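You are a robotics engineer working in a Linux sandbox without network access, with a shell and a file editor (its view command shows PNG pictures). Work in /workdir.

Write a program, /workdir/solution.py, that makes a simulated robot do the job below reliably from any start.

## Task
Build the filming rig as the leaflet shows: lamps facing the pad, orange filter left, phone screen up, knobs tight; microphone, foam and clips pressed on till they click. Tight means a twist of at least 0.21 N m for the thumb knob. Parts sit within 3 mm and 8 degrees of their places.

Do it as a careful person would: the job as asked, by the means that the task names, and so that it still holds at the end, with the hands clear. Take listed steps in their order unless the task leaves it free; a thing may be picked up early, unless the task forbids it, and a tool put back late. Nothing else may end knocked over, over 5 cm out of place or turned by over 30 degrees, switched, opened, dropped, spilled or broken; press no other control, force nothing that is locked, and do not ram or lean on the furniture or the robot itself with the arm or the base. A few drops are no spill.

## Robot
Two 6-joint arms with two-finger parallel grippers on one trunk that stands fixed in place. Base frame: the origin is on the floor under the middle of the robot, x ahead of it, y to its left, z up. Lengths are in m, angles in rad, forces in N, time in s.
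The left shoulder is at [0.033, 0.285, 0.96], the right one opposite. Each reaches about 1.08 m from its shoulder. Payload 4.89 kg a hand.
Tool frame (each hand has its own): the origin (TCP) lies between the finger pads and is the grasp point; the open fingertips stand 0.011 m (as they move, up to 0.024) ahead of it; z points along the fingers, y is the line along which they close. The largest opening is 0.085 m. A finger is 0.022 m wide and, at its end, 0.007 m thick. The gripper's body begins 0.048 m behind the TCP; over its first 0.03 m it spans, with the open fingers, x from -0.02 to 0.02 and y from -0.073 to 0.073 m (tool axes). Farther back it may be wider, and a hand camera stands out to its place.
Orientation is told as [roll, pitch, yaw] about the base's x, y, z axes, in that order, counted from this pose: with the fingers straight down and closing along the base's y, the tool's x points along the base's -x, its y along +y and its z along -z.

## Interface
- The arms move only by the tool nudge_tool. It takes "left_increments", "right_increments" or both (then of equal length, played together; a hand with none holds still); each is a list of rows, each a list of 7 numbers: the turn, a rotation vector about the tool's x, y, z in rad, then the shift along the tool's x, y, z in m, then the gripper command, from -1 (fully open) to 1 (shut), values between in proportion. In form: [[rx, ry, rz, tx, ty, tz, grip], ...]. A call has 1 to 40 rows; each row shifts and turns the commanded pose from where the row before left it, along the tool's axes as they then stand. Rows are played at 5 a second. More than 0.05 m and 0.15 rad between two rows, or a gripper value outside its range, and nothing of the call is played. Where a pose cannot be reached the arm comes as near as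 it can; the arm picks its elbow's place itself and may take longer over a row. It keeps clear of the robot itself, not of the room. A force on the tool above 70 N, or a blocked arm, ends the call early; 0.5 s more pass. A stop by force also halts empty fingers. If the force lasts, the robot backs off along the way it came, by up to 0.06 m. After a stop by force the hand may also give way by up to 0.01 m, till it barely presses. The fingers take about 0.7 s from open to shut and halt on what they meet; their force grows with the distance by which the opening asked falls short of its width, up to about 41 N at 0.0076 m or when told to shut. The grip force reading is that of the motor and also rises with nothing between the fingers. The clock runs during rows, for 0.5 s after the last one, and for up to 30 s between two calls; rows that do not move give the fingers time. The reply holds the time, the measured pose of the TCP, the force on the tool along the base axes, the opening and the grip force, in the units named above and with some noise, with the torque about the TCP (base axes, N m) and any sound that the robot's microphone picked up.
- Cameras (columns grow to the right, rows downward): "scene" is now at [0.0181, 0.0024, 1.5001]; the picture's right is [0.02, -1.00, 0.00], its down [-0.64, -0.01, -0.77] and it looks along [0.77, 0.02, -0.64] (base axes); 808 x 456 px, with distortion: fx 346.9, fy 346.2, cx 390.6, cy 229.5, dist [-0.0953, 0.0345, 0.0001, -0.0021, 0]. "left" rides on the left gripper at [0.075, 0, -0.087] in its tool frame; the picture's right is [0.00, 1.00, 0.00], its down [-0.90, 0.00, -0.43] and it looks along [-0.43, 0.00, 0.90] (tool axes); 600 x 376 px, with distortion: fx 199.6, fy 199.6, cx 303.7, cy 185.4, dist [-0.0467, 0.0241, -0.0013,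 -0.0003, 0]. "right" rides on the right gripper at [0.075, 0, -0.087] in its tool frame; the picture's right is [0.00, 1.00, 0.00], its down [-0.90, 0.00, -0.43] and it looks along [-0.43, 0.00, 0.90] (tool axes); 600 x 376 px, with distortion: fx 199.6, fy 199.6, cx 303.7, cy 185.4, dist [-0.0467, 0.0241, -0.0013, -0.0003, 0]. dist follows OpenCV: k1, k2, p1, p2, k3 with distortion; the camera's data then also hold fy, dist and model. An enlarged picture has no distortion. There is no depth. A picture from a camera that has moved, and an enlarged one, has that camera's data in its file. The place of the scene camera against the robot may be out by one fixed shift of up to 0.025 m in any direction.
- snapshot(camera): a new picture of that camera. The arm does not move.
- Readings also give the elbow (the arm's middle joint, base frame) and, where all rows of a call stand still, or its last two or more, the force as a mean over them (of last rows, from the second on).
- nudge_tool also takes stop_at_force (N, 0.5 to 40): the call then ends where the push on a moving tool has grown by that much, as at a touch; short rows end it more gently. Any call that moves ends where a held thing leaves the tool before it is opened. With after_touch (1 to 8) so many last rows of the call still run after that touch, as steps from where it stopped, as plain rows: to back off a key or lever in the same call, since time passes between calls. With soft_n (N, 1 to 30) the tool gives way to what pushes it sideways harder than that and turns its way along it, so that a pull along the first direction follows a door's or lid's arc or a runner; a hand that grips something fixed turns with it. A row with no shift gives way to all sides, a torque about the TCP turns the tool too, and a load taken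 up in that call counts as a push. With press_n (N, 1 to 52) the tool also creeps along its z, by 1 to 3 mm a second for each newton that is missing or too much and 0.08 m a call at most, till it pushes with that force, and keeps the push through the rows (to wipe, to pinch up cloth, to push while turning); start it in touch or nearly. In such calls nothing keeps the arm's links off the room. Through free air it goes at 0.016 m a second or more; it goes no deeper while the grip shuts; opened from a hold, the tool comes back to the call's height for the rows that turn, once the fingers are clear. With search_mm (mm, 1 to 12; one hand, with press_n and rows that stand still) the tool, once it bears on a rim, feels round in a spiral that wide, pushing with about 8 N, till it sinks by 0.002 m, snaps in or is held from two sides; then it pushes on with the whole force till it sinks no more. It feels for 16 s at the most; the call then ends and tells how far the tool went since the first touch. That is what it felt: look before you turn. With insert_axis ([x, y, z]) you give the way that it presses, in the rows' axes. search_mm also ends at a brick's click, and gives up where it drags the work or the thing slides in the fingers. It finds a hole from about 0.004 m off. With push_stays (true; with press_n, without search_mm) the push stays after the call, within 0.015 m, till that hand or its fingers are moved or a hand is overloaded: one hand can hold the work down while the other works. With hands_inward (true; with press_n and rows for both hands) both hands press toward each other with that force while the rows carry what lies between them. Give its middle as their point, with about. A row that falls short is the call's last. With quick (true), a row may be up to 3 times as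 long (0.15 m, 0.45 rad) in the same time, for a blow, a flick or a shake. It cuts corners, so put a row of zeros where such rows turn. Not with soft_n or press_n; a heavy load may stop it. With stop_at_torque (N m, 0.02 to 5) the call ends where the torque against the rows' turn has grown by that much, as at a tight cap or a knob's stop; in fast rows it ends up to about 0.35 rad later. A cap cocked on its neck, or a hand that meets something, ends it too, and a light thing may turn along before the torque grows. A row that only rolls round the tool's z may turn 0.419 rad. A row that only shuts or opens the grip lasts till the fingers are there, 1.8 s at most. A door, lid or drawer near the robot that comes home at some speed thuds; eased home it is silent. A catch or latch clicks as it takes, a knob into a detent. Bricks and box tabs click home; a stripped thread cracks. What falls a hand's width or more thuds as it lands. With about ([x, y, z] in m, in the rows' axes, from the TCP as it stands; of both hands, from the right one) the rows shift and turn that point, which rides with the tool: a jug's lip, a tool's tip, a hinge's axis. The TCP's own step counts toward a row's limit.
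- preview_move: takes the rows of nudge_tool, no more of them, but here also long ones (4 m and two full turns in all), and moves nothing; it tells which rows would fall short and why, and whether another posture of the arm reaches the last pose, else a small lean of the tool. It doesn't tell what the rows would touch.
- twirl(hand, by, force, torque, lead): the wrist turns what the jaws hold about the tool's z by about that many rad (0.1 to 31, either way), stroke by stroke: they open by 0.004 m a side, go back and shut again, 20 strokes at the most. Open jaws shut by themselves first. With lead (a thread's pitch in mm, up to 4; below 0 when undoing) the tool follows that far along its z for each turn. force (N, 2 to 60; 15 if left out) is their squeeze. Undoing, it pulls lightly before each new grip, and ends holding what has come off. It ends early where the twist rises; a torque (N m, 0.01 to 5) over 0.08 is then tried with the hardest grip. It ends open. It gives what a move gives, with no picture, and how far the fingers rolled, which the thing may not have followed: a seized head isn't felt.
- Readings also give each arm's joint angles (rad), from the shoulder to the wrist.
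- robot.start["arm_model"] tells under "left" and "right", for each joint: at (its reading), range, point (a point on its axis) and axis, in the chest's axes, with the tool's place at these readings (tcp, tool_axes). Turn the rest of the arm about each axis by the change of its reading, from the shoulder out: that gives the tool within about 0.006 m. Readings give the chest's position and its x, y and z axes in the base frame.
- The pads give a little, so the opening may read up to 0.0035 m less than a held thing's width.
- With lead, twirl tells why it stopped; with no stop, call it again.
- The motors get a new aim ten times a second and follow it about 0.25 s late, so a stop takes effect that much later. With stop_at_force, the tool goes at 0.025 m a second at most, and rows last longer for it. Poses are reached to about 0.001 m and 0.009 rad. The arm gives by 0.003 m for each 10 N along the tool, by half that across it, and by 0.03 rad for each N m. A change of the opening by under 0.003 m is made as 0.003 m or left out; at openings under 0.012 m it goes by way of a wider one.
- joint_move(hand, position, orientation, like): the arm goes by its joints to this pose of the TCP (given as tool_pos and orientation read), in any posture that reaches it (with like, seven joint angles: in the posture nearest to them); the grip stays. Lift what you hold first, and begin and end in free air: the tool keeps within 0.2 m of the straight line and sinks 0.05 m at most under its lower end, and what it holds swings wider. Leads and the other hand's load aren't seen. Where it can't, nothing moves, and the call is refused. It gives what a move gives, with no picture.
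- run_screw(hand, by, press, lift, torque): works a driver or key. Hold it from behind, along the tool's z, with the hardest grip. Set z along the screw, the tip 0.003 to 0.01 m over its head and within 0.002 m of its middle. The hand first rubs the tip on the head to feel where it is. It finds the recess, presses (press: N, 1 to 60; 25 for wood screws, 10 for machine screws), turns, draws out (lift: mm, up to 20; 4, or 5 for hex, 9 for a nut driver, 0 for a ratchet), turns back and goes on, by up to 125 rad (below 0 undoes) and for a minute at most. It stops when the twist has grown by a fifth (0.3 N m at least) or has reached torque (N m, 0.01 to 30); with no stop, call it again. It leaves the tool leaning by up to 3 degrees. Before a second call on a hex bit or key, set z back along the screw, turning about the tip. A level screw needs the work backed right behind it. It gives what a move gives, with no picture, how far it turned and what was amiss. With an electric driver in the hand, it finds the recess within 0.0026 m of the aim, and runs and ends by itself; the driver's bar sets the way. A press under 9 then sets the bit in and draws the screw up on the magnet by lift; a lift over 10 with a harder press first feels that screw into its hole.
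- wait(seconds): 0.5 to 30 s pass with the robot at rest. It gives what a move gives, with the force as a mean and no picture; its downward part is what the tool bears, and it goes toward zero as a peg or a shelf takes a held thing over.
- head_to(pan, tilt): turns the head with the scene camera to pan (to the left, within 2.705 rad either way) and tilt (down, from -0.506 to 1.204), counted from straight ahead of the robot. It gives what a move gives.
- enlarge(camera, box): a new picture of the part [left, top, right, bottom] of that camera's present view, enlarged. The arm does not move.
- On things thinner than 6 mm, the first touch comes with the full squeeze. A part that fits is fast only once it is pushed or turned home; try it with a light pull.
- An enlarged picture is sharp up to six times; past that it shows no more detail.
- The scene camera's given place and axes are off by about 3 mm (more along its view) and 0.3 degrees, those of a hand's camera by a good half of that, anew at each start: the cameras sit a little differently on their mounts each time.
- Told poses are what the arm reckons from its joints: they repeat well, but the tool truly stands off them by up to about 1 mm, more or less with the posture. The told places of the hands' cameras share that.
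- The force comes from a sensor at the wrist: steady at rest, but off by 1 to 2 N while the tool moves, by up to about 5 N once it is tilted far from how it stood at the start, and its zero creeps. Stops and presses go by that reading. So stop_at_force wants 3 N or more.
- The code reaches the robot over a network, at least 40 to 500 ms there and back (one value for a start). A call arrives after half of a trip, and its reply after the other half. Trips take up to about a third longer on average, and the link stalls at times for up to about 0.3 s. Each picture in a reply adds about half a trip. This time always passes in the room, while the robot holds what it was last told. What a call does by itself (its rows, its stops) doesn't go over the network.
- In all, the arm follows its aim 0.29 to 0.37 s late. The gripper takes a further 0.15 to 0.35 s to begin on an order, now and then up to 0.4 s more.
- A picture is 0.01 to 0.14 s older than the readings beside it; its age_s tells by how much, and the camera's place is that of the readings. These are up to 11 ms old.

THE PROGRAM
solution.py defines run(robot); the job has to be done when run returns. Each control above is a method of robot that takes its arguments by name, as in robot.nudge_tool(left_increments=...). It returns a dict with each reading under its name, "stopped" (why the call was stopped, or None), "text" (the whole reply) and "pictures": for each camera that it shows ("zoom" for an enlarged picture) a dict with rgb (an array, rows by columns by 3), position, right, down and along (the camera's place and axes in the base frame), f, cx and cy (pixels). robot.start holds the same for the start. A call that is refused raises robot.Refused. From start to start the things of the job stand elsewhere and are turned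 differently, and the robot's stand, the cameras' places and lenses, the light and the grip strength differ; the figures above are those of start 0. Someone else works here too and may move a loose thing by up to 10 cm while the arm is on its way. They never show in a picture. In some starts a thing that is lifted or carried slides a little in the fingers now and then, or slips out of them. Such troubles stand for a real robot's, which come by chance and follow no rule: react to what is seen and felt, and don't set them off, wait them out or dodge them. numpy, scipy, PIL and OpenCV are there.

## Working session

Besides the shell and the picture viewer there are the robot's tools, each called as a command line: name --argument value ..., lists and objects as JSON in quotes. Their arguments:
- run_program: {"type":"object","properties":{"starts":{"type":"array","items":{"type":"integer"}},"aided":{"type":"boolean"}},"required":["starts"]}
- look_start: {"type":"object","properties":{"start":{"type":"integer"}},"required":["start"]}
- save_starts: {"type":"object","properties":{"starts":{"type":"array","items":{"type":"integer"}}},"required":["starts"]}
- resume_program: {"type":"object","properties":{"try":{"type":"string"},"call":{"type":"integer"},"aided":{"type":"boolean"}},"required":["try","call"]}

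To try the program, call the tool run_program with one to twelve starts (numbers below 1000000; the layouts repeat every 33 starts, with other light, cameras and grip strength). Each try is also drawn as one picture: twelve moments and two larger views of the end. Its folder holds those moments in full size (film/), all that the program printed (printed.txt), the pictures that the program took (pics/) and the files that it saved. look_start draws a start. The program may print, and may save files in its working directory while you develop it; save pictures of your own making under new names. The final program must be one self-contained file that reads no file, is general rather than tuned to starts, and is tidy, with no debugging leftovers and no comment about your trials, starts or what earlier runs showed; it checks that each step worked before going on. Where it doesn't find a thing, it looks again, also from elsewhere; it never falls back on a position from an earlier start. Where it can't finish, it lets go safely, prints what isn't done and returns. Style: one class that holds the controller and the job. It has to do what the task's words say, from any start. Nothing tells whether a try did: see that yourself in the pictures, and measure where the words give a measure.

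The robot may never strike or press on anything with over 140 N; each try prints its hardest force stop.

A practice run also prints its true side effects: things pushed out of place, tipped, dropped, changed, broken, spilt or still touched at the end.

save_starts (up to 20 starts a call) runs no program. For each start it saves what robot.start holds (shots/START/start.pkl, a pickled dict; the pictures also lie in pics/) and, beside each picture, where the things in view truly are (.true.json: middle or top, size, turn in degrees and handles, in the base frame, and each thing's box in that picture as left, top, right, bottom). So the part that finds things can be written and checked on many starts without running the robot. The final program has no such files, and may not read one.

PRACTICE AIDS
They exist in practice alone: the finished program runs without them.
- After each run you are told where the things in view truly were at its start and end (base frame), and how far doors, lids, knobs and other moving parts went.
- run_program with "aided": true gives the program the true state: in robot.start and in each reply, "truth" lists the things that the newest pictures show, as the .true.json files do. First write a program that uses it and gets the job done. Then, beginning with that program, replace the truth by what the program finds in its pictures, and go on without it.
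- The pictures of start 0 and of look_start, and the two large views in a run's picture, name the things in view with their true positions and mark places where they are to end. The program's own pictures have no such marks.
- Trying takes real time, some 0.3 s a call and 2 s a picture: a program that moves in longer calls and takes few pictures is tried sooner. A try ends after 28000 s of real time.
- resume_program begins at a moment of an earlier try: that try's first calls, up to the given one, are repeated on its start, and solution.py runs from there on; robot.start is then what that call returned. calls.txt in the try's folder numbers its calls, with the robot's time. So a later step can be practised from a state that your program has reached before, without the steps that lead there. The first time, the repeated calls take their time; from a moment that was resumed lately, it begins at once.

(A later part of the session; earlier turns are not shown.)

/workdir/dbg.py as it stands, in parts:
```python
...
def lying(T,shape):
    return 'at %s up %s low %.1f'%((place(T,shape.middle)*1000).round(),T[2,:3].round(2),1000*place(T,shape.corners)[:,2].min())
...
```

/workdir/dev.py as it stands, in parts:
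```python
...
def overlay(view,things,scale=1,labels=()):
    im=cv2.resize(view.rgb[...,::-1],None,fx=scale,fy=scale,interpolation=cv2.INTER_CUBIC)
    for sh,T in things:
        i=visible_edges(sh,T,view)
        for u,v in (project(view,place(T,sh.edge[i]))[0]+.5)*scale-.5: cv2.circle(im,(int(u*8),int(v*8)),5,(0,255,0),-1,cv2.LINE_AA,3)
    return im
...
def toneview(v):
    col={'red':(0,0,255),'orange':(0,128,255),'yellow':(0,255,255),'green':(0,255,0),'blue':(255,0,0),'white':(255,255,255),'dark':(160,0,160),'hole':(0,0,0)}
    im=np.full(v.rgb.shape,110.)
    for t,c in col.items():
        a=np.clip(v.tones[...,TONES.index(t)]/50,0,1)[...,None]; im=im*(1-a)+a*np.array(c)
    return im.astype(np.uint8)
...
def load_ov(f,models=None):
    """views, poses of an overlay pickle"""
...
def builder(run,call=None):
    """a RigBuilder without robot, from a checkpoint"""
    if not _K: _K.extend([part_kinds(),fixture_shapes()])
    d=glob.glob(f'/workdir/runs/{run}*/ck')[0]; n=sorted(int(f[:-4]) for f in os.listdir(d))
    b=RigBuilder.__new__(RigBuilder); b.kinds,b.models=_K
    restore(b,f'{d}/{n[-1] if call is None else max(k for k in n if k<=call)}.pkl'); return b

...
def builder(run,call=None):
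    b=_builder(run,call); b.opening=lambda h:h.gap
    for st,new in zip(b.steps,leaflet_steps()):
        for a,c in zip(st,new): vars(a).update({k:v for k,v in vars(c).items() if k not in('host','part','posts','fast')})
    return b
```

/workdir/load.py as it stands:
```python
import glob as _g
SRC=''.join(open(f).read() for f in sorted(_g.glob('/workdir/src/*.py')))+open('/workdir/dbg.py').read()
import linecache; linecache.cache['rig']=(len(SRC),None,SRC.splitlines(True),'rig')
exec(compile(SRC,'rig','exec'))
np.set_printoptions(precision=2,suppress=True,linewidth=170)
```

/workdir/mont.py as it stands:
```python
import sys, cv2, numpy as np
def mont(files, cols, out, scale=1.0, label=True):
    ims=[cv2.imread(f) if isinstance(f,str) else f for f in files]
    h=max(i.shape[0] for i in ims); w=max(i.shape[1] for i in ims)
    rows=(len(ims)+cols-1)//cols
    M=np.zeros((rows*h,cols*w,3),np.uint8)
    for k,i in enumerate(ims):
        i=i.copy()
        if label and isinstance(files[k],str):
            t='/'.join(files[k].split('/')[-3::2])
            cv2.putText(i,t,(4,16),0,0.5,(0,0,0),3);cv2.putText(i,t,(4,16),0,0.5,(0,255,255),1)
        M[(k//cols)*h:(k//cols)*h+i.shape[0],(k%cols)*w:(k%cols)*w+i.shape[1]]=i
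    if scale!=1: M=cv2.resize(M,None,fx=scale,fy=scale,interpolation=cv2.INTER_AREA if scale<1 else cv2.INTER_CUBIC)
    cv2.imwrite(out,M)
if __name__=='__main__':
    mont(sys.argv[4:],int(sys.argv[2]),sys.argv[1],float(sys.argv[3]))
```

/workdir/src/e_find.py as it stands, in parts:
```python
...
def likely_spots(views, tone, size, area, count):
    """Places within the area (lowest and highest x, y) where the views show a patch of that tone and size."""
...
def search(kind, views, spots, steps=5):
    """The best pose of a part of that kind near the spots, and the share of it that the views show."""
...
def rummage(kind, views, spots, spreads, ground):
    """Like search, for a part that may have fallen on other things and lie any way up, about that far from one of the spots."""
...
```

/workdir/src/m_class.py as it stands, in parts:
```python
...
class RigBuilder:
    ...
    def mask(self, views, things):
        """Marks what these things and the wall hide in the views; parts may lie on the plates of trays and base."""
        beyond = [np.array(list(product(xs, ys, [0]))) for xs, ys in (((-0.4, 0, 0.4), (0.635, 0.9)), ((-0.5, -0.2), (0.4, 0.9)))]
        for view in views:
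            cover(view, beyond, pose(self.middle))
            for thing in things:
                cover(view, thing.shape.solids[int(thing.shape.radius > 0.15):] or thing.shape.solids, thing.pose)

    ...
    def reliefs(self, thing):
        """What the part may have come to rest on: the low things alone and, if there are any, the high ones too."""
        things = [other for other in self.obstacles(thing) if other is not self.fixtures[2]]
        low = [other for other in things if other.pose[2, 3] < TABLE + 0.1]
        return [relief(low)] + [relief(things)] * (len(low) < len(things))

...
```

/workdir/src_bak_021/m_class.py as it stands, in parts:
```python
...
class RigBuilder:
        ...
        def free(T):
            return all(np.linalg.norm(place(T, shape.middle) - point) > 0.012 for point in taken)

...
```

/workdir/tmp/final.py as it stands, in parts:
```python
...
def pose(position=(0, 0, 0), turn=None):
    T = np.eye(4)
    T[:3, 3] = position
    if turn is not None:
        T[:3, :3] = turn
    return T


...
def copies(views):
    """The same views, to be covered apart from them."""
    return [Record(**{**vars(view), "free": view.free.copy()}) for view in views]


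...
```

View /workdir/tmp/m.png

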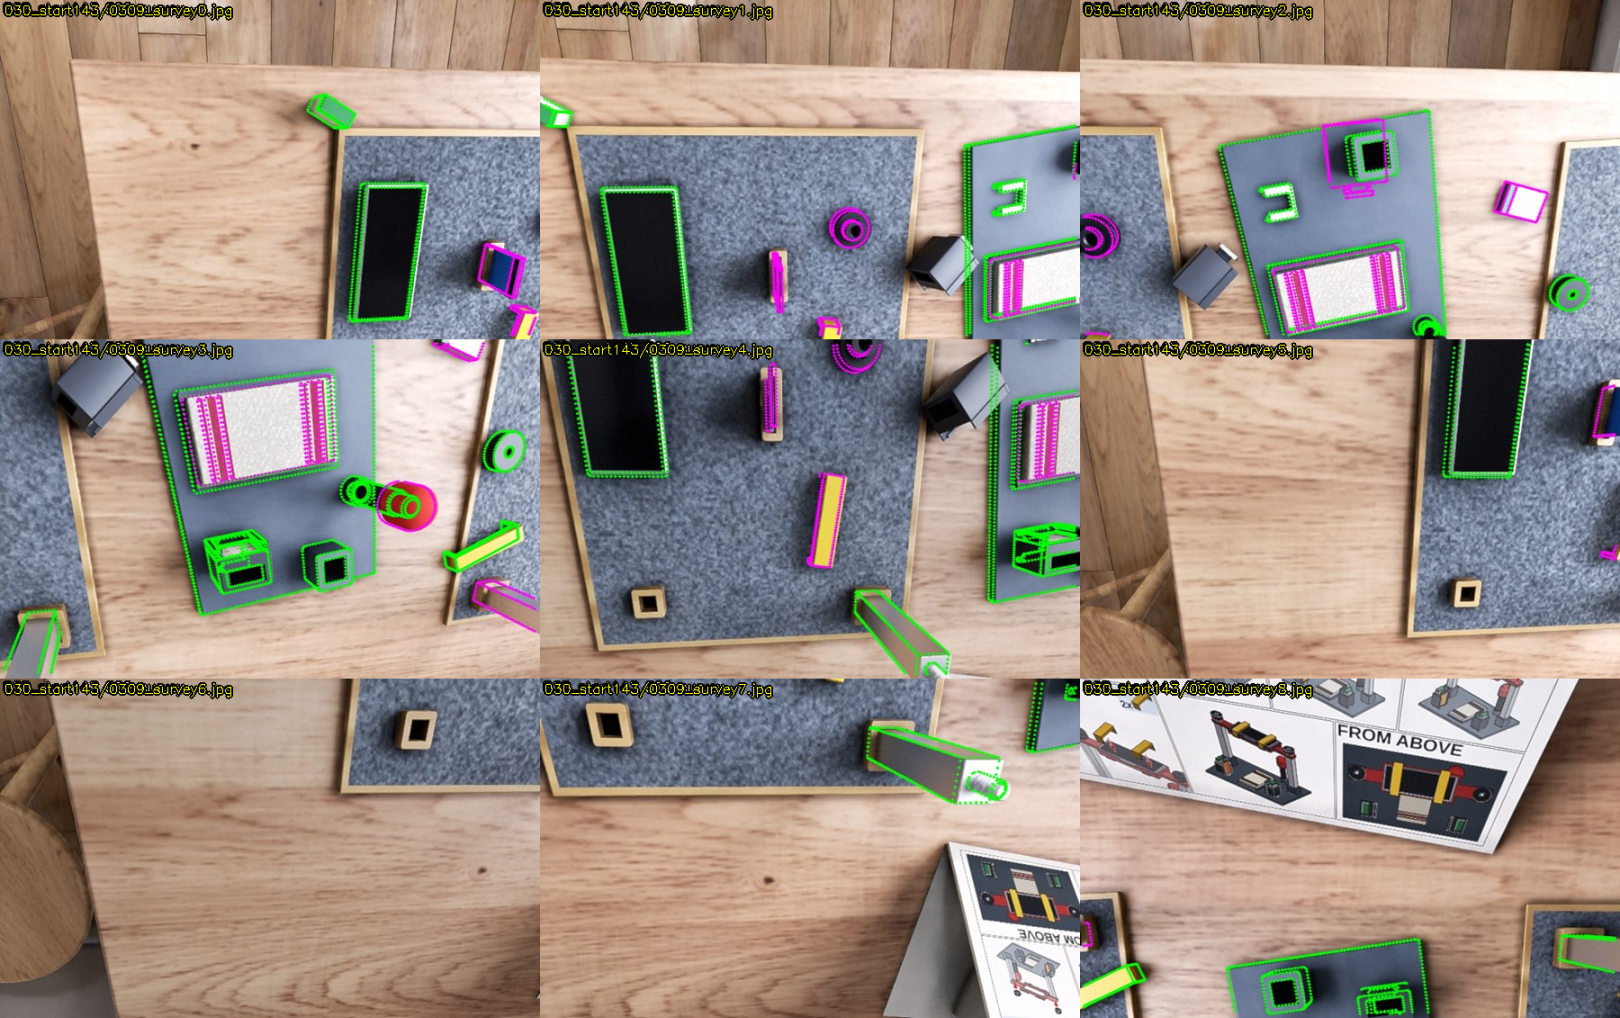

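```bash
cd /workdir; cat src/c_vision.py; grep -n -A12 '"lamp"' src/b_shapes.py | cut -c1-220 | head -30
```

```text
# ---------------------------------------------------------------- pictures

def project(view, points):
    """Pixels and depths of points in an undistorted view."""
    local = (points - view.pose[:3, 3]) @ view.pose[:3, :3]
    depth = np.maximum(local[..., 2], 1e-3)
    return local[..., :2] / depth[..., None] * view.f + view.centre, depth


def in_frame(view, pixels, border=2):
    height, width = view.rgb.shape[:2]
    inside = (pixels > border) & (pixels + border < np.array([width - 1, height - 1], np.float32))
    return inside[..., 0] & inside[..., 1]


def unblocked(view, points, others):
    """Which points none of the other things, given as (shape, pose), hide."""
    eye, free = view.pose[:3, 3], np.ones(len(points), bool)
    if not len(points):
        return free
    middle = points.mean(0)
    spread, sight = np.linalg.norm(points - middle, axis=1).max(), eye - middle
    for shape, T in list(others) + view.blockers:
        offset = place(T, shape.middle) - middle
        if np.linalg.norm(offset - sight * np.clip(offset @ sight / (sight @ sight), 0, 1)) < shape.radius + spread:
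            back = inv(T)
            free &= ~hidden(shape, place(back, points), place(back, eye), -0.2 * MM)
    return free


def visible_edges(shape, T, view, others=(), most=None):
    """Indices of the edge samples that the view shows."""
    eye = place(inv(T), view.pose[:3, 3])
    sight = unit(eye - shape.edge)
    front1, front2 = np.sum(sight * shape.face1, 1), np.sum(sight * shape.face2, 1)
    shown = np.where(shape.sharp, np.maximum(front1, front2) > 0.02, front1 * front2 < 0)
    index = np.flatnonzero(shown & (np.abs(np.sum(sight * shape.tangent, 1)) < 0.97))
    index = index[in_frame(view, project(view, place(T, shape.edge[index]))[0], 4)]
    if most and len(index) > most:
        index = index[np.linspace(0, len(index) - 1, most).astype(int)]
    index = index[~hidden(shape, shape.probe[index], eye)]
    return index[unblocked(view, place(T, shape.edge[index]), others)]


def edge_profiles(shape, T, view, reach, others):
    """Looks across each model edge that the view shows, that far, for sharp edges in the picture; soft shadows count little.

    Gives the edges' points, their directions across, and for each step of one grain that way an edge's strength and exact offset.
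    """
    index = visible_edges(shape, T, view, others, 400)
    if len(index) < 3:
        return []
    points, tangents = place(T, shape.edge[index]), shape.tangent[index] @ T[:3, :3].T
    normals, (pixels, depth) = unit(np.cross(points - view.pose[:3, 3], tangents)), project(view, points)
    grain = depth / view.f
    across, along = (project(view, points + grain[:, None] * way)[0] - pixels for way in (normals, tangents))
    count = int(reach / np.median(grain)) + 10
    steps = np.arange(-count, count + 1)
    grid = pixels[:, None] + steps[:, None] * across[:, None]
    levels = sum(cv2.remap(view.sharp, (grid + slide * unit(along)[:, None]).astype(np.float32), None, cv2.INTER_LINEAR,
                           borderMode=cv2.BORDER_REPLICATE)
                 for slide in np.linspace(-1, 1, 4) * max(2, 0.8 * MM / np.median(grain)))
    change = np.gradient(levels, axis=1)
    slope = np.linalg.norm(change, axis=2)
    contrast = (slope - np.linalg.norm(cv2.GaussianBlur(change, (17, 1), 4), axis=2)) / levels.mean(2)
    before, after = np.roll(slope, 1, 1), np.roll(slope, -1, 1)
    strength = np.sqrt(np.clip((contrast - 0.004) / 0.03, 0, 1)) * ((slope >= before) & (slope > after) & (np.abs(steps) < count - 3))
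    offset = steps + 0.5 * (after - before) / np.maximum(2 * slope - before - after, 1e-3)
    return [Record(points=points, normals=normals, grain=grain, weight=shape.weight[index], strength=strength,
                   offset=offset * grain[:, None])]


def moved_by(T, move, pivot):
    """The pose after a shift and a turn about the pivot, given as six numbers."""
    return pose(pivot + move[:3], rot(move[3:])) @ shifted(T, -pivot)


def vote(profiles, pivot, spread):
    """The move that brings most model edges onto edges of the pictures; the spread's columns span the likely moves."""
    random, best = np.random.default_rng(3), np.zeros((1, 6))
    for blur, scale, tries, count in ((0.7 * MM, 1.2, 2000, 12), (0.45 * MM, 0.35, 100, 5), (0.3 * MM, 0.12, 100, 1)):
        moves = np.vstack([best, np.repeat(best, tries, 0) + scale * random.normal(size=(tries * len(best), 6))])
        scores = -0.006 * sum(p.weight.sum() for p in profiles) * np.sum(moves ** 2, 1)
        for p in profiles:
            width, size = max(blur / np.median(p.grain), 0.8), p.strength.shape[1]
            fits = np.minimum(2.5 * width * cv2.GaussianBlur(p.strength, (2 * int(3 * width) + 1, 1), width), 1)
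            J = np.c_[p.normals, np.cross(p.points - pivot, p.normals)] @ spread / p.grain[:, None]
            cells = np.clip(moves.astype(np.float32) @ J.T.astype(np.float32) + size / 2, 0, size - 1).astype(np.int32)
            scores += fits.take(cells + size * np.arange(len(J), dtype=np.int32)) @ p.weight.astype(np.float32)
        best = moves[np.argsort(-scores)[:count]]
    return spread @ best[0]


def refine(shape, T, views, sigma, others=(), axes=np.eye(3), pivot=None):
    """Fits the pose to the edges in the views; sigma is its freedom (three shifts, three turns about the pivot, in axes).

    Gives the pose and the share of the model's edges that the pictures confirm.
    """
    prior, pivot = T, shape.middle if pivot is None else pivot
    spread = np.kron(np.eye(2), axes) * sigma
    stiffness = np.linalg.inv(spread @ spread.T)
    for number, reach in enumerate((3 * max(sigma[:3]), 1.2 * MM, 0.7 * MM, 0.5 * MM)):
        profiles = [p for view in views for p in edge_profiles(shape, T, view, reach, others)]
        if sum(len(p.points) for p in profiles) < 8:
            return T, 0.0
        if not number:
            T = moved_by(T, vote(profiles, place(T, pivot), spread), place(T, pivot))
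            continue
        for p in profiles:
            picks = (p.strength * np.exp(-0.7 * (p.offset / np.maximum(reach, 2 * p.grain[:, None])) ** 2)).argmax(1)
            p.offset, p.strength = (values[np.arange(len(picks)), picks] for values in (p.offset, p.strength))
        points, normals, grain, weight, strength, offset = map(np.concatenate, zip(*[vars(p).values() for p in profiles]))
        middle, noise, move = place(T, pivot), np.hypot(0.15 * MM, 0.5 * grain), np.zeros(6)
        J = np.c_[normals, np.cross(points - middle, normals)]
        drift = np.r_[middle - place(prior, pivot), rotvec(T[:3, :3] @ prior[:3, :3].T)]
        for _ in range(4):
            trust = weight * strength / (1 + ((offset - J @ move) / np.maximum(0.4 * reach, noise)) ** 2) ** 2 / (4 * noise) ** 2
            move = np.linalg.solve(J.T @ (J * trust[:, None]) + stiffness, J.T @ (trust * offset) - stiffness @ drift)
        T = moved_by(T, move, middle)
    return T, np.sum(weight * strength * (np.abs(offset - J @ move) < 3 * noise)) / weight.sum()


def insight(shape, T, view, others, pivot):
    """How firmly the edges near the pivot that a view would show pin the pose down (shifts, then turns about the pivot)."""
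    index = visible_edges(shape, T, view, others)
    points = place(T, shape.edge[index])
    rays = points - view.pose[:3, 3]
    normals = unit(np.cross(rays, shape.tangent[index] @ T[:3, :3].T))
    noise = np.linalg.norm(rays, axis=1) / 80 * np.hypot(1, np.linalg.norm(points - pivot, axis=1) / 0.04)
    J = np.c_[normals, np.cross(points - pivot, normals)] * (shape.weight[index] / noise)[:, None]
    return J.T @ J


def tone_maps(level):
    """How well each pixel fits each of the TONES: 50 for a good fit, -50 for none."""
    def within(value, low, high, blur):
        return np.clip(np.minimum(value - low, high - value) / blur, -1, 1)

    red, blue = (np.log((level[..., k] - 10) / (level[..., 1] - 10)) for k in (0, 2))
    light = level.max(2) - 20
    light /= max(np.percentile(light, 80), 120)
    grey = np.minimum(within(red, -0.3, 0.16, 0.06), within(blue, -0.1, 0.4, 0.06))
    cool = np.minimum(within(blue - red, 0.02, 0.7, 0.1), within(light, 0.25, 9, 0.15))
    ripple = cv2.blur(np.abs(level[..., 1] / cv2.GaussianBlur(level[..., 1], (0, 0), 2) - 1), (5, 5))
    smooth = np.maximum(within(cv2.erode(ripple, np.ones((7, 7))), -9, 0.012, 0.005), -0.5)
    fits = {
        "red": (within(red, 0.36, 9, 0.12), within(blue, -0.35, 9, 0.1)),
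        "orange": (within(red, 0.33, 1.1, 0.1), within(blue, -9, -0.55, 0.15)),
        "yellow": (within(red + blue, -9, -0.22, 0.15), within(red, -0.12, 0.33, 0.06)),
        "green": (within(red, -9, -0.22, 0.12), within(blue, -9, 0.0, 0.06)),
        "blue": (within(red, -9, -0.36, 0.12), within(blue, 0.05, 9, 0.06)),
        "white": (within(red - blue, -0.15, 0.14, 0.08), within(red, -0.1, 0.1, 0.06), 0.6 * within(light, 0.4, 9, 0.4)),
        "dark": (grey, np.maximum(within(light, -9, 0.7, 0.3), -0.3), smooth),
        "black": (grey, within(light, -9, 0.42, 0.25)),
        "hole": (2 * within(light, -9, 0.2, 0.12),),
        "slate": (cool,),
        "felt": (cool,),
        "brass": (within(red - blue, 0.15, 9, 0.15),),
        "steel": (0.3 * within(red - blue, -0.3, 0.35, 0.1),),
    }
    return (50 * np.stack([np.min(fits[tone], 0) for tone in TONES], -1)).astype(np.int8)


def grain_map(level):
    """The direction of clear edges at each pixel, as cosine and sine of twice its angle, weighted from 0 to 1."""
    dx, dy = (cv2.Sobel(level, -1, k, 1 - k) / level.mean(2, keepdims=True) / 8 for k in (1, 0))
    xx, yy, xy = (dx * dx).sum(2), (dy * dy).sum(2), (dx * dy).sum(2)
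    grain = cv2.GaussianBlur(np.dstack([yy - xx, -2 * xy]), (0, 0), 1.2)
    grain /= np.maximum(np.linalg.norm(grain, axis=2), cv2.GaussianBlur(xx + yy, (0, 0), 4) + 0.002)[..., None]
    return grain


def make_view(picture, camera, blockers=()):
    """An undistorted picture with its camera's pose, prepared for matching."""
    level = picture["rgb"].astype(np.float32) + 20
    view = Record(rgb=picture["rgb"], pose=camera, f=float(picture["f"]), centre=np.array([picture["cx"], picture["cy"]]) - 0.5,
                  sharp=cv2.GaussianBlur(level, (0, 0), 0.7), soft=cv2.GaussianBlur(level, (0, 0), 1.5),
                  blockers=list(blockers), free=np.ones(level.shape[:2], np.uint8))
    view.tones, view.grain = tone_maps(view.sharp), grain_map(view.sharp)
    for shape, T in blockers:
        cover(view, shape.solids, T)
    return view


def copies(views):
    """The same views, to be covered apart from them."""
    return [Record(**{**vars(view), "free": view.free.copy()}) for view in views]


def cover(view, solids, T):
    """Marks the pixels that these solids account for."""
    for points in solids:
        pixels, depth = project(view, place(T, points))
        if np.sum(depth > 0.02) > 2:
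            cv2.fillConvexPoly(view.free, cv2.convexHull(pixels[depth > 0.02].round().astype(np.int32)), 0)


def told_pose(picture):
    axes = np.array([picture["right"], picture["down"], picture["along"]], float).T
    return pose(picture["position"], Rotation.from_matrix(axes).as_matrix())
50:        "lamp": make_shape(lamp, lamp_marks),
51-        "battery": make_shape([box(both(5.4), both(13.35), (0, 31.2), "white"),
52-                               box(both(5.4), both(13.35), (31.2, 37.8), "green")]),
53-        "orange filter": gel("orange"),
54-        "blue filter": gel("blue"),
55-        "upright": make_shape([box(both(9.85), both(9.85), (0, 149.7), "steel"),
56-                               lathe([(4, 149.7), (4, 170.6), (3, 171.6)], "steel")], pitch=3),
57-        "bridge": make_shape(bridge, bridge_marks, 3),
58-        "knob": make_shape([lathe([(8, 0), (8, 6.5)], "dark"), lathe([(15.9, 6.5), (15.9, 18.5)], "dark")],
59-                           [disc(4.2, 18.5, Z, "hole")]),
60-        "phone": make_shape([box(both(62.5), both(28), (0, 9), "steel", 2.5, True)],
61-                            [panel(both(59.8), both(25.6), 9, Z, "black")], 3),
62-        "clip": make_shape([box(both(8), both(35.5), (14.2, 18), "yellow")]
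```

```bash
cd /workdir; cat src/b_shapes.py; cat dbg.py
```

```text
# Places on the base, whose x runs to the rig's right and y to its back.
PAD_AT, RING_AT, SHOE_AT, SOCKET_AT = (0, -10), (55, 64.3), (85, -50), (110, 30)


def part_shapes():
    """The parts, each with z up as it stands in the rig and its origin under its middle."""
    sides = (-1, 1)
    base = [box(both(134.8), both(84.9), (0, 8), "slate", 2), lathe([(11, 8), (11, 25)], "slate", RING_AT)]
    base_marks = [disc(7.8, 25, Z, "slate", RING_AT), disc(6.4, 23.6, Z, "hole", RING_AT)]
    for s in sides:
        shoe, socket = SHOE_AT[0] * s, SOCKET_AT[0] * s
        base += [box(span(29.85 * s, 33.85 * s), (-69.9, 49.9), (8, 12), "slate"),
                 box(both(29.85), span(PAD_AT[1] + 56.1 * s, PAD_AT[1] + 59.9 * s), (8, 12), "slate"),
                 box((socket - 15.85, socket + 15.85), (14.15, 45.85), (8, 39.5), "slate", 3),
                 box((shoe - 13.55, shoe + 13.55), (-39.8, -36.7), (8, 14.7), "steel")]
        base_marks.append(panel((socket - 10.3, socket + 10.3), (19.7, 40.3), 39, Z, "hole"))
        for t in sides:
            base += [box(span(shoe + 10.5 * t, shoe + 13.55 * t), (-62.2, -39.8), (8, 12.5), "steel"),
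                     box(span(shoe + 6.75 * t, shoe + 13.55 * t), (-59.2, -39.8), (12.5, 14.7), "steel")]

    lamp = [box((-16, 10), both(19.85), (9.2, 49), "dark", 2), box(both(6), both(6), (3.1, 9.2), "dark"),
            box(both(10), both(10), (0, 3.1), "steel", 2), box((10, 16.3), both(19.85), (9.2, 12), "dark")]
    lamp += [box((10, 16.3), span(18.1 * s, 19.85 * s), (12, 49), "dark") for s in sides]
    lamp += [box((14.3, 16.3), span(15.1 * s, 18.1 * s), (12, 46), "dark") for s in sides]
    lamp_marks = [panel((-12.1, 0.05), both(14), 49, Z, "hole"), panel(10, both(15.2), (14.7, 46.3), X, "white")]

    bridge = [box(span(56 * s, 65 * s), both(31.4), (0, 7.5), "red") for s in sides]
    for s in sides:
        bridge += [box(span(65 * s, 124.4 * s), both(13), (0, 7.5), "red", 3),
                   box(both(56), span(21 * s, 31.4 * s), (0, 7.5), "red"),
                   box(span(63.2 * s, 65.9 * s), both(31.4), (7.5, 12.3), "red")]
        for t in sides:
            bridge += [box(span(18.1 * s, 63.2 * s), span(28.7 * t, 31.4 * t), (7.5, 12.3), "red"),
                       box(span(31 * s, 49 * s), span(31.4 * t, 35.9 * t), (0, 3.3), "red")]
    bridge_marks = [disc(4.6, z, n, "hole", (SOCKET_AT[0] * s, 0)) for s in sides for z, n in ((7.5, Z), (0, -Z))]

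    def gel(tone):
        return make_shape([box(both(1.55), both(17.45), (0, 42.6), tone), box(both(1.55), both(17.45), (42.6, 52), "black")])

    return {
        "base": make_shape(base, base_marks, 3),
        "pad": make_shape([box(both(29.1), both(55.2), (0, 13), "white", 2.5, True)],
                          [panel(both(27), span(a * s, b * s), 13, Z, "red")
                           for s in sides for a, b in ((30.1, 31.8), (35, 40.9), (44, 45.9))], 3),
        "microphone": make_shape([lathe([(5, 0), (6, 1), (6, 15)], "steel"), lathe([(8.9, 15), (8.9, 70)], "black"),
                                  lathe([(7.1, 70), (7.1, 85.8), (5.4, 87.6)], "steel")]),
        "foam": make_shape([lathe([(15, 0), (15, 24), (12, 30), (6, 34)], "red")], [disc(9, 0, -Z, "red"), disc(7.2, 1.5, -Z, "hole")]),
        "lamp": make_shape(lamp, lamp_marks),
        "battery": make_shape([box(both(5.4), both(13.35), (0, 31.2), "white"),
                               box(both(5.4), both(13.35), (31.2, 37.8), "green")]),
        "orange filter": gel("orange"),
        "blue filter": gel("blue"),
        "upright": make_shape([box(both(9.85), both(9.85), (0, 149.7), "steel"),
                               lathe([(4, 149.7), (4, 170.6), (3, 171.6)], "steel")], pitch=3),
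        "bridge": make_shape(bridge, bridge_marks, 3),
        "knob": make_shape([lathe([(8, 0), (8, 6.5)], "dark"), lathe([(15.9, 6.5), (15.9, 18.5)], "dark")],
                           [disc(4.2, 18.5, Z, "hole")]),
        "phone": make_shape([box(both(62.5), both(28), (0, 9), "steel", 2.5, True)],
                            [panel(both(59.8), both(25.6), 9, Z, "black")], 3),
        "clip": make_shape([box(both(8), both(35.5), (14.2, 18), "yellow")]
                           + [box(both(8), span(32.3 * s, 35.5 * s), (0, 14.2), "yellow") for s in sides]),
    }


def fixture_shapes():
    """The parts of a hand that its camera sees, and what else stands on the table."""
    outline = [(s * (5.95 + 5 * np.cos(a)), 6 + 5 * np.sin(a)) for s in (-1, 1) for a in np.radians([0, 30, 60, 90])]
    outline += [(-10.95, -26.35), (10.95, -26.35)]
    tips = [(np.array([(x, s * y, z) for x, z in outline for y in ys]) * MM, tone)
            for s in (-1, 1) for ys, tone in (((42.6, 44.1), "black"), ((44.1, 49.2), "steel"))]

    def stand(x, y, length, width, height):
        return box((x - length / 2, x + length / 2), (y - width / 2, y + width / 2), (8, 8 + height), "brass")

    def tray(side, stands):
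        stands += [stand(120, 100 * side, 33, 33, 16), stand(-35, 15 * side, 45, 15, 12)]
        return make_shape([box(both(155), both(140), (0, 8), "brass")] + stands, [panel(both(150), both(135), 8, Z, "felt")], 5)

    wedge = np.array([(x, y, z) for x, z in ((0, 0), (60, 129), (125, 269), (200, 0)) for y in range(-300, 301, 100)]) * MM
    finger = [(np.array([(x, y, z - 11) for x, z in outline for y in (0, 7)]) * MM, "black"),
              box(both(7.5), (7, 14), (-45, -8), "black"), box(both(19.5), (1, 30), (-75, -38), "black")]
    return {"finger": make_shape(finger, pitch=5), "palm": make_shape([box(both(20), both(38), (-130, -48), "black")], pitch=10),
            "arm": make_shape([box((-110, 400), both(110), (-450, 40), "black")], pitch=50),
            "fingertips": make_shape(tips, pitch=1), "leaflet": make_shape([(wedge, "white")], pitch=10),
            "left tray": tray(-1, [stand(x, 100, 12, 18, 10) for x in (-95, 95)]),
            "right tray": tray(1, [stand(110, -90, 26, 26, 14)] + [stand(x, -90, 12, 36, 8) for x in (-90, -10)])}
# executed after the sources in dev runs: logging, overlays, checkpoints
import os,pickle,time,json,traceback,re
_TRUTH=[]; _LOG=None; _N=[0]; _CALLS=[0]; _T=[0.0]; _T0=time.time(); TRY=os.path.basename(os.getcwd())
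def log(*a):
    global _LOG
    if _LOG is None: _LOG=open(f'/workdir/logs/{TRY}.log' if 'start' in TRY else os.devnull,'w',buffering=1)
    print('%4d %5.0f'%(_CALLS[0],_T[0]),*[('%.2f'%x if isinstance(x,float) else x) for x in a],file=_LOG)
def moved(A,B,shape):
    return 'd %s r %s'%(((place(B,shape.middle)-place(A,shape.middle))*1000).round(1),np.degrees(rotvec(B[:3,:3]@A[:3,:3].T)).round(1))
def lying(T,shape):
    return 'at %s up %s low %.1f'%((place(T,shape.middle)*1000).round(),T[2,:3].round(2),1000*place(T,shape.corners)[:,2].min())
def offset(b,hand,target):
    T=inv(target)@b.measured(hand)@hand.hold
    return 'off %s r %s F %s'%((T[:3,3]*1000).round(1),np.degrees(rotvec(T[:3,:3])).round(1),np.round(b.reply.get(hand.name+'_mean force',b.reply[hand.name+'_ft_force']),1))
def brief(b,hand,goal):
    M=b.measured(hand); r=b.reply
    extra=[k+'='+str(v).replace('the force on the tool changed by as much as was asked','FORCE').replace("; the commanded pose now lies on the row's line, as far along as the tool got",'') for k,v in r.items() if v and not k.startswith(('left','right','chest','head','stopped in')) and k not in('text','pictures','time_s','truth')]
    return 'miss %s %s F %s open %.1f %s'%(((M[:3,3]-goal[:3,3])*1000).round(1),np.degrees(rotvec(M[:3,:3]@goal[:3,:3].T)).round(1),np.round(r[hand.name+'_ft_force'],1),1000*r[hand.name+'_opening'],' '.join(extra))
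def show(tag,views,things,others=()):
    if 'start' not in TRY: return
    os.makedirs('ov',exist_ok=True)
    for k,view in enumerate(views):
        im=np.ascontiguousarray(view.rgb[...,::-1])
        for j,(sh,T) in enumerate(things):
            i=visible_edges(sh,T,view,others)
            for u,v in project(view,place(T,sh.edge[i]))[0]: cv2.circle(im,(int(u*8),int(v*8)),8,((0,255,0),(255,0,255))[j%2],-1,cv2.LINE_AA,3)
        cv2.putText(im,'%s %d %s'%(TRY,_CALLS[0],tag),(3,14),0,.5,(0,0,0),3); cv2.putText(im,'%s %d %s'%(TRY,_CALLS[0],tag),(3,14),0,.5,(0,255,255))
        cv2.imwrite('ov/%04d_%s%d.jpg'%(_CALLS[0],tag,k),im,[1,88])
    if _TRUTH: json.dump(_TRUTH[-len(views)-2*(tag=='survey'):],open('ov/%04d_%s.json'%(_CALLS[0],tag),'w'))
    if tag!='knob': pickle.dump(([dict(rgb=cv2.imencode('.png',v.rgb)[1],pose=v.pose,f=v.f,centre=v.centre,tool=v.tool,blockers=[T for _,T in v.blockers]) for v in views],[T for _,T in things]),open('ov/%04d_%s.pkl'%(_CALLS[0],tag),'wb'))
class _P(pickle.Pickler):
    def persistent_id(s,o): return s.ids.get(id(o))
def _table(b):
    t={'kind:'+n:k for n,k in b.kinds.items()}; t.update({'shape:'+n:k.shape for n,k in b.kinds.items()}); t.update({'model:'+n:k for n,k in b.models.items()}); return t
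def checkpoint(b,name):
    log('==== checkpoint',name,'real %.0f cpu %.0f MB %.0f'%(time.time()-_T0,time.process_time(),__import__('resource').getrusage(0).ru_maxrss/1024))
    if 'start' not in TRY: return
    os.makedirs('ck',exist_ok=True)
    p=_P(open('ck/%d.pkl'%_CALLS[0],'wb')); p.ids={id(v):k for k,v in _table(b).items()}
    p.dump({k:v for k,v in vars(b).items() if k not in('robot','kinds','models')})
    return name==(open('/workdir/stopat').read().strip() if os.path.exists('/workdir/stopat') else None)
def restore(b,f):
    t=_table(b); u=type('U',(pickle.Unpickler,),dict(persistent_load=lambda s,k:t[k]))(open(f,'rb')); vars(b).update(u.load())
class Proxy:
    def __init__(s,r): s.r=r; s.start=r.start; s.Refused=r.Refused
    def __getattr__(s,n):
        def f(**k):
            _CALLS[0]+=1; r=getattr(s.r,n)(**k); _T[0]=r.get('time_s',_T[0])
            m=re.findall(r'(?im)^.*(?:sound|heard|click|thud|crack).*$',r['text'])
            if 'truth' in r and n=='enlarge': _TRUTH.append([t for t in r['truth']]); del _TRUTH[:-20]
            if m: log('   HEARD',[x[:200] for x in m])
            return r
        return f
def run(robot):
    R=json.load(open('/workdir/resume.json')) if os.path.exists('/workdir/resume.json') else {}
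    s=TRY.split('start')[-1]
    try:
        if s in R and robot.start.get('time_s',1)>0:
            b=RigBuilder.__new__(RigBuilder); b.robot=Proxy(robot); b.kinds,b.models=part_kinds(),fixture_shapes()
            restore(b,'/workdir/runs/%s/ck/%d.pkl'%tuple(R[s])); _CALLS[0]=R[s][1]
            for st,new in zip(b.steps,leaflet_steps()):
                for a,c in zip(st,new): vars(a).update({k:v for k,v in vars(c).items() if k not in('host','part','posts','fast')})
        else:
            b=RigBuilder(Proxy(robot))
            if os.path.exists('/workdir/flip.json'): flipper(b,json.load(open('/workdir/flip.json')).get(s,[]))
        b.build()
        checkpoint(b,'end')
    except SystemExit: pass
    except Exception:
        log(traceback.format_exc()); print(traceback.format_exc()[-300:])

def flipper(b,names):
    if names: b.take_stock()
    for name in names:
        thing=next(t for t in b.things if t.kind.name==name)
        for _ in range(4):
            try:
                if b.stale: b.take_stock()
                b.inspect(thing)
                if thing.pose[2,2]<0: break
                goals=[(tipped(thing.shape,T,lean*T[:3,:3]@axis),cost+lean+3*(T[1,3]>.42)) for T,cost in b.parking(thing,[-Z]) for axis,lean in product((X,-X,Y,-Y),(.6,1.,1.2))]
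                move=b.plan(thing,goals,LIFT*Z,b.parking(thing,[Z]),leaning=True)[1]
                log('FLIP',name,move and (move.hand.name,lying(move.target,thing.shape)))
                if not move: break
                b.pick(thing,move); b.put_down(move.hand,move.target)
            except Trouble as e:
                log('TROUBLE',e); b.stale=True
                for h in b.hands.values():
                    b.draw_back(h)
                    if h.load: b.put_down(h)
```

```bash
cd /workdir; export OMP_NUM_THREADS=1 PYTHONPATH=.:$PYTHONPATH; cat > tmp/t2.py <<'E'
from dev import *
load.log=lambda *a:print(*a); load.show=lambda *a:None
np.set_printoptions(precision=3,suppress=True,linewidth=200)
true=np.array([.735,-.081,.763])
for call in (239,309,349,389,429):
    b=builder('030_start143',call+1)
    views,_=load_ov(f'runs/030_start143/ov/{call:04d}_survey.pkl',b.models)
    lamps=[t for t in b.things if t.kind.name=='lamp']
    th=[t for t in lamps if t.host is None and (t.pose is None or t.pose[1,3]<0.12 or t.pose[0,3]<0.6)][0]; th.pose=None
    b.mask(views,b.fixtures); bare=copies(views)
    b.mask(views,[t for t in b.things if t.pose is not None])
    print('==',call,'hint',th.hint)
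    for tone in ('hole','dark','yellow','slate','black'):
        sp=likely_spots(views,tone,0.8*th.shape.radius,b.area,4)
        print(tone,[tuple((1000*s[:2]).round()) for s in sp], 'HIT' if any(np.linalg.norm((s-true)[:2])<.025 for s in sp) else '')
    t0=time.time();T,m=search(th.kind,views,[true]); print('search',m,lying(T,th.shape),time.time()-t0)
    t0=time.time();T,m=rummage(th.kind,bare,[true],[0.015],b.reliefs(th)[0]); print('rummage',m,lying(T,th.shape),time.time()-t0)
    if call==309:
        ims=[np.hstack([overlay(views[k],[(th.shape,T)]),toneview(views[k])*(0.4+0.6*views[k].free[...,None])]).astype(np.uint8) for k in (1,2,3)]
        cv2.imwrite('tmp/m.png',np.vstack(ims))
E
python tmp/t2.py | sed 's/np.float64//g'
```

```text
== 239 hint [ 0.711 -0.031  0.855]
hole [((708.0), (-167.0)), ((748.0), (-104.0)), ((720.0), (-369.0)), ((750.0), (-369.0))] 
dark [((865.0), (48.0)), ((650.0), (21.0)), ((828.0), (83.0)), ((800.0), (76.0))] 
yellow [((838.0), (-199.0)), ((803.0), (-177.0)), ((838.0), (283.0)), ((870.0), (236.0))] 
slate [((680.0), (406.0)), ((688.0), (288.0)), ((830.0), (-264.0)), ((830.0), (356.0))] 
black [((705.0), (-164.0)), ((750.0), (-254.0)), ((865.0), (61.0)), ((745.0), (-107.0))] 
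search 0.3536784222690486 at [741. -90. 766.] up [-0.04 -0.97 -0.25] low 739.7 4.9344587326049805
rummage 0.4584414985360084 at [735. -83. 766.] up [-0.    0.96  0.27] low 742.4 15.692711114883423
== 309 hint [0.652 0.022 0.799]
hole [((745.0), (-102.0)), ((865.0), (63.0)), ((648.0), (33.0)), ((800.0), (486.0))] HIT
dark [((863.0), (51.0)), ((648.0), (18.0)), ((800.0), (76.0)), ((840.0), (68.0))] 
yellow [((843.0), (-182.0)), ((815.0), (-174.0)), ((853.0), (283.0)), ((868.0), (258.0))] 
slate [((825.0), (-264.0)), ((828.0), (351.0)), ((853.0), (-274.0)), ((853.0), (366.0))] 
black [((748.0), (-254.0)), ((743.0), (-104.0)), ((855.0), (-24.0)), ((865.0), (61.0))] HIT
search 0.6244620163488479 at [735. -81. 764.] up [0.   0.96 0.27] low 740.4 2.2422633171081543
rummage 0.6132622376851751 at [735. -82. 764.] up [0.01 0.96 0.27] low 740.4 15.30569338798523
== 349 hint [0.647 0.035 0.795]
hole [((748.0), (-104.0)), ((750.0), (-249.0)), ((738.0), (-372.0)), ((708.0), (-372.0))] 
dark [((865.0), (43.0)), ((880.0), (18.0)), ((843.0), (61.0)), ((825.0), (86.0))] 
yellow [((840.0), (-199.0)), ((848.0), (273.0)), ((810.0), (-194.0)), ((863.0), (248.0))] 
slate [((820.0), (353.0)), ((835.0), (-269.0)), ((843.0), (371.0)), ((865.0), (-269.0))] 
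black [((750.0), (-257.0)), ((745.0), (-109.0)), ((858.0), (-24.0)), ((868.0), (61.0))] 
search 0.48873785704242945 at [735. -84. 765.] up [-0.    0.95  0.32] low 740.8 2.0503323078155518
rummage 0.5250752732178158 at [736. -83. 767.] up [-0.02  0.96  0.27] low 743.1 14.757215023040771
== 389 hint [0.869 0.057 0.762]
hole [((743.0), (-102.0)), ((735.0), (-369.0)), ((885.0), (473.0)), ((705.0), (-369.0))] HIT
dark [((863.0), (46.0)), ((648.0), (23.0)), ((808.0), (21.0)), ((840.0), (63.0))] 
yellow [((815.0), (-177.0)), ((845.0), (-182.0)), ((788.0), (-169.0)), ((863.0), (268.0))] 
slate [((680.0), (406.0)), ((685.0), (288.0)), ((828.0), (-264.0)), ((830.0), (353.0))] 
black [((748.0), (-252.0)), ((740.0), (-107.0)), ((863.0), (61.0)), ((738.0), (-372.0))] 
search 0.4988895874121083 at [734. -81. 762.] up [-0.    0.98  0.18] low 739.5 2.3299336433410645
rummage 0.6227802382690533 at [735. -81. 764.] up [-0.01  0.96  0.28] low 740.2 14.654742240905762
== 429 hint [0.639 0.028 0.768]
hole [((745.0), (-102.0)), ((728.0), (-369.0)), ((758.0), (-369.0)), ((698.0), (-369.0))] HIT
dark [((648.0), (18.0)), ((870.0), (46.0)), ((560.0), (426.0)), ((560.0), (233.0))] 
yellow [((808.0), (-174.0)), ((853.0), (286.0)), ((868.0), (261.0)), ((835.0), (-182.0))] 
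slate [((823.0), (356.0)), ((830.0), (-269.0)), ((858.0), (-277.0)), ((680.0), (401.0))] 
black [((748.0), (-257.0)), ((745.0), (-104.0)), ((725.0), (-372.0)), ((755.0), (-372.0))] 
search 0.5734724742252074 at [735. -82. 764.] up [-0.01  0.95  0.3 ] low 740.5 2.2670388221740723
rummage 0.6031651024190775 at [735. -81. 764.] up [0.   0.96 0.29] low 740.6 14.618151664733887
```

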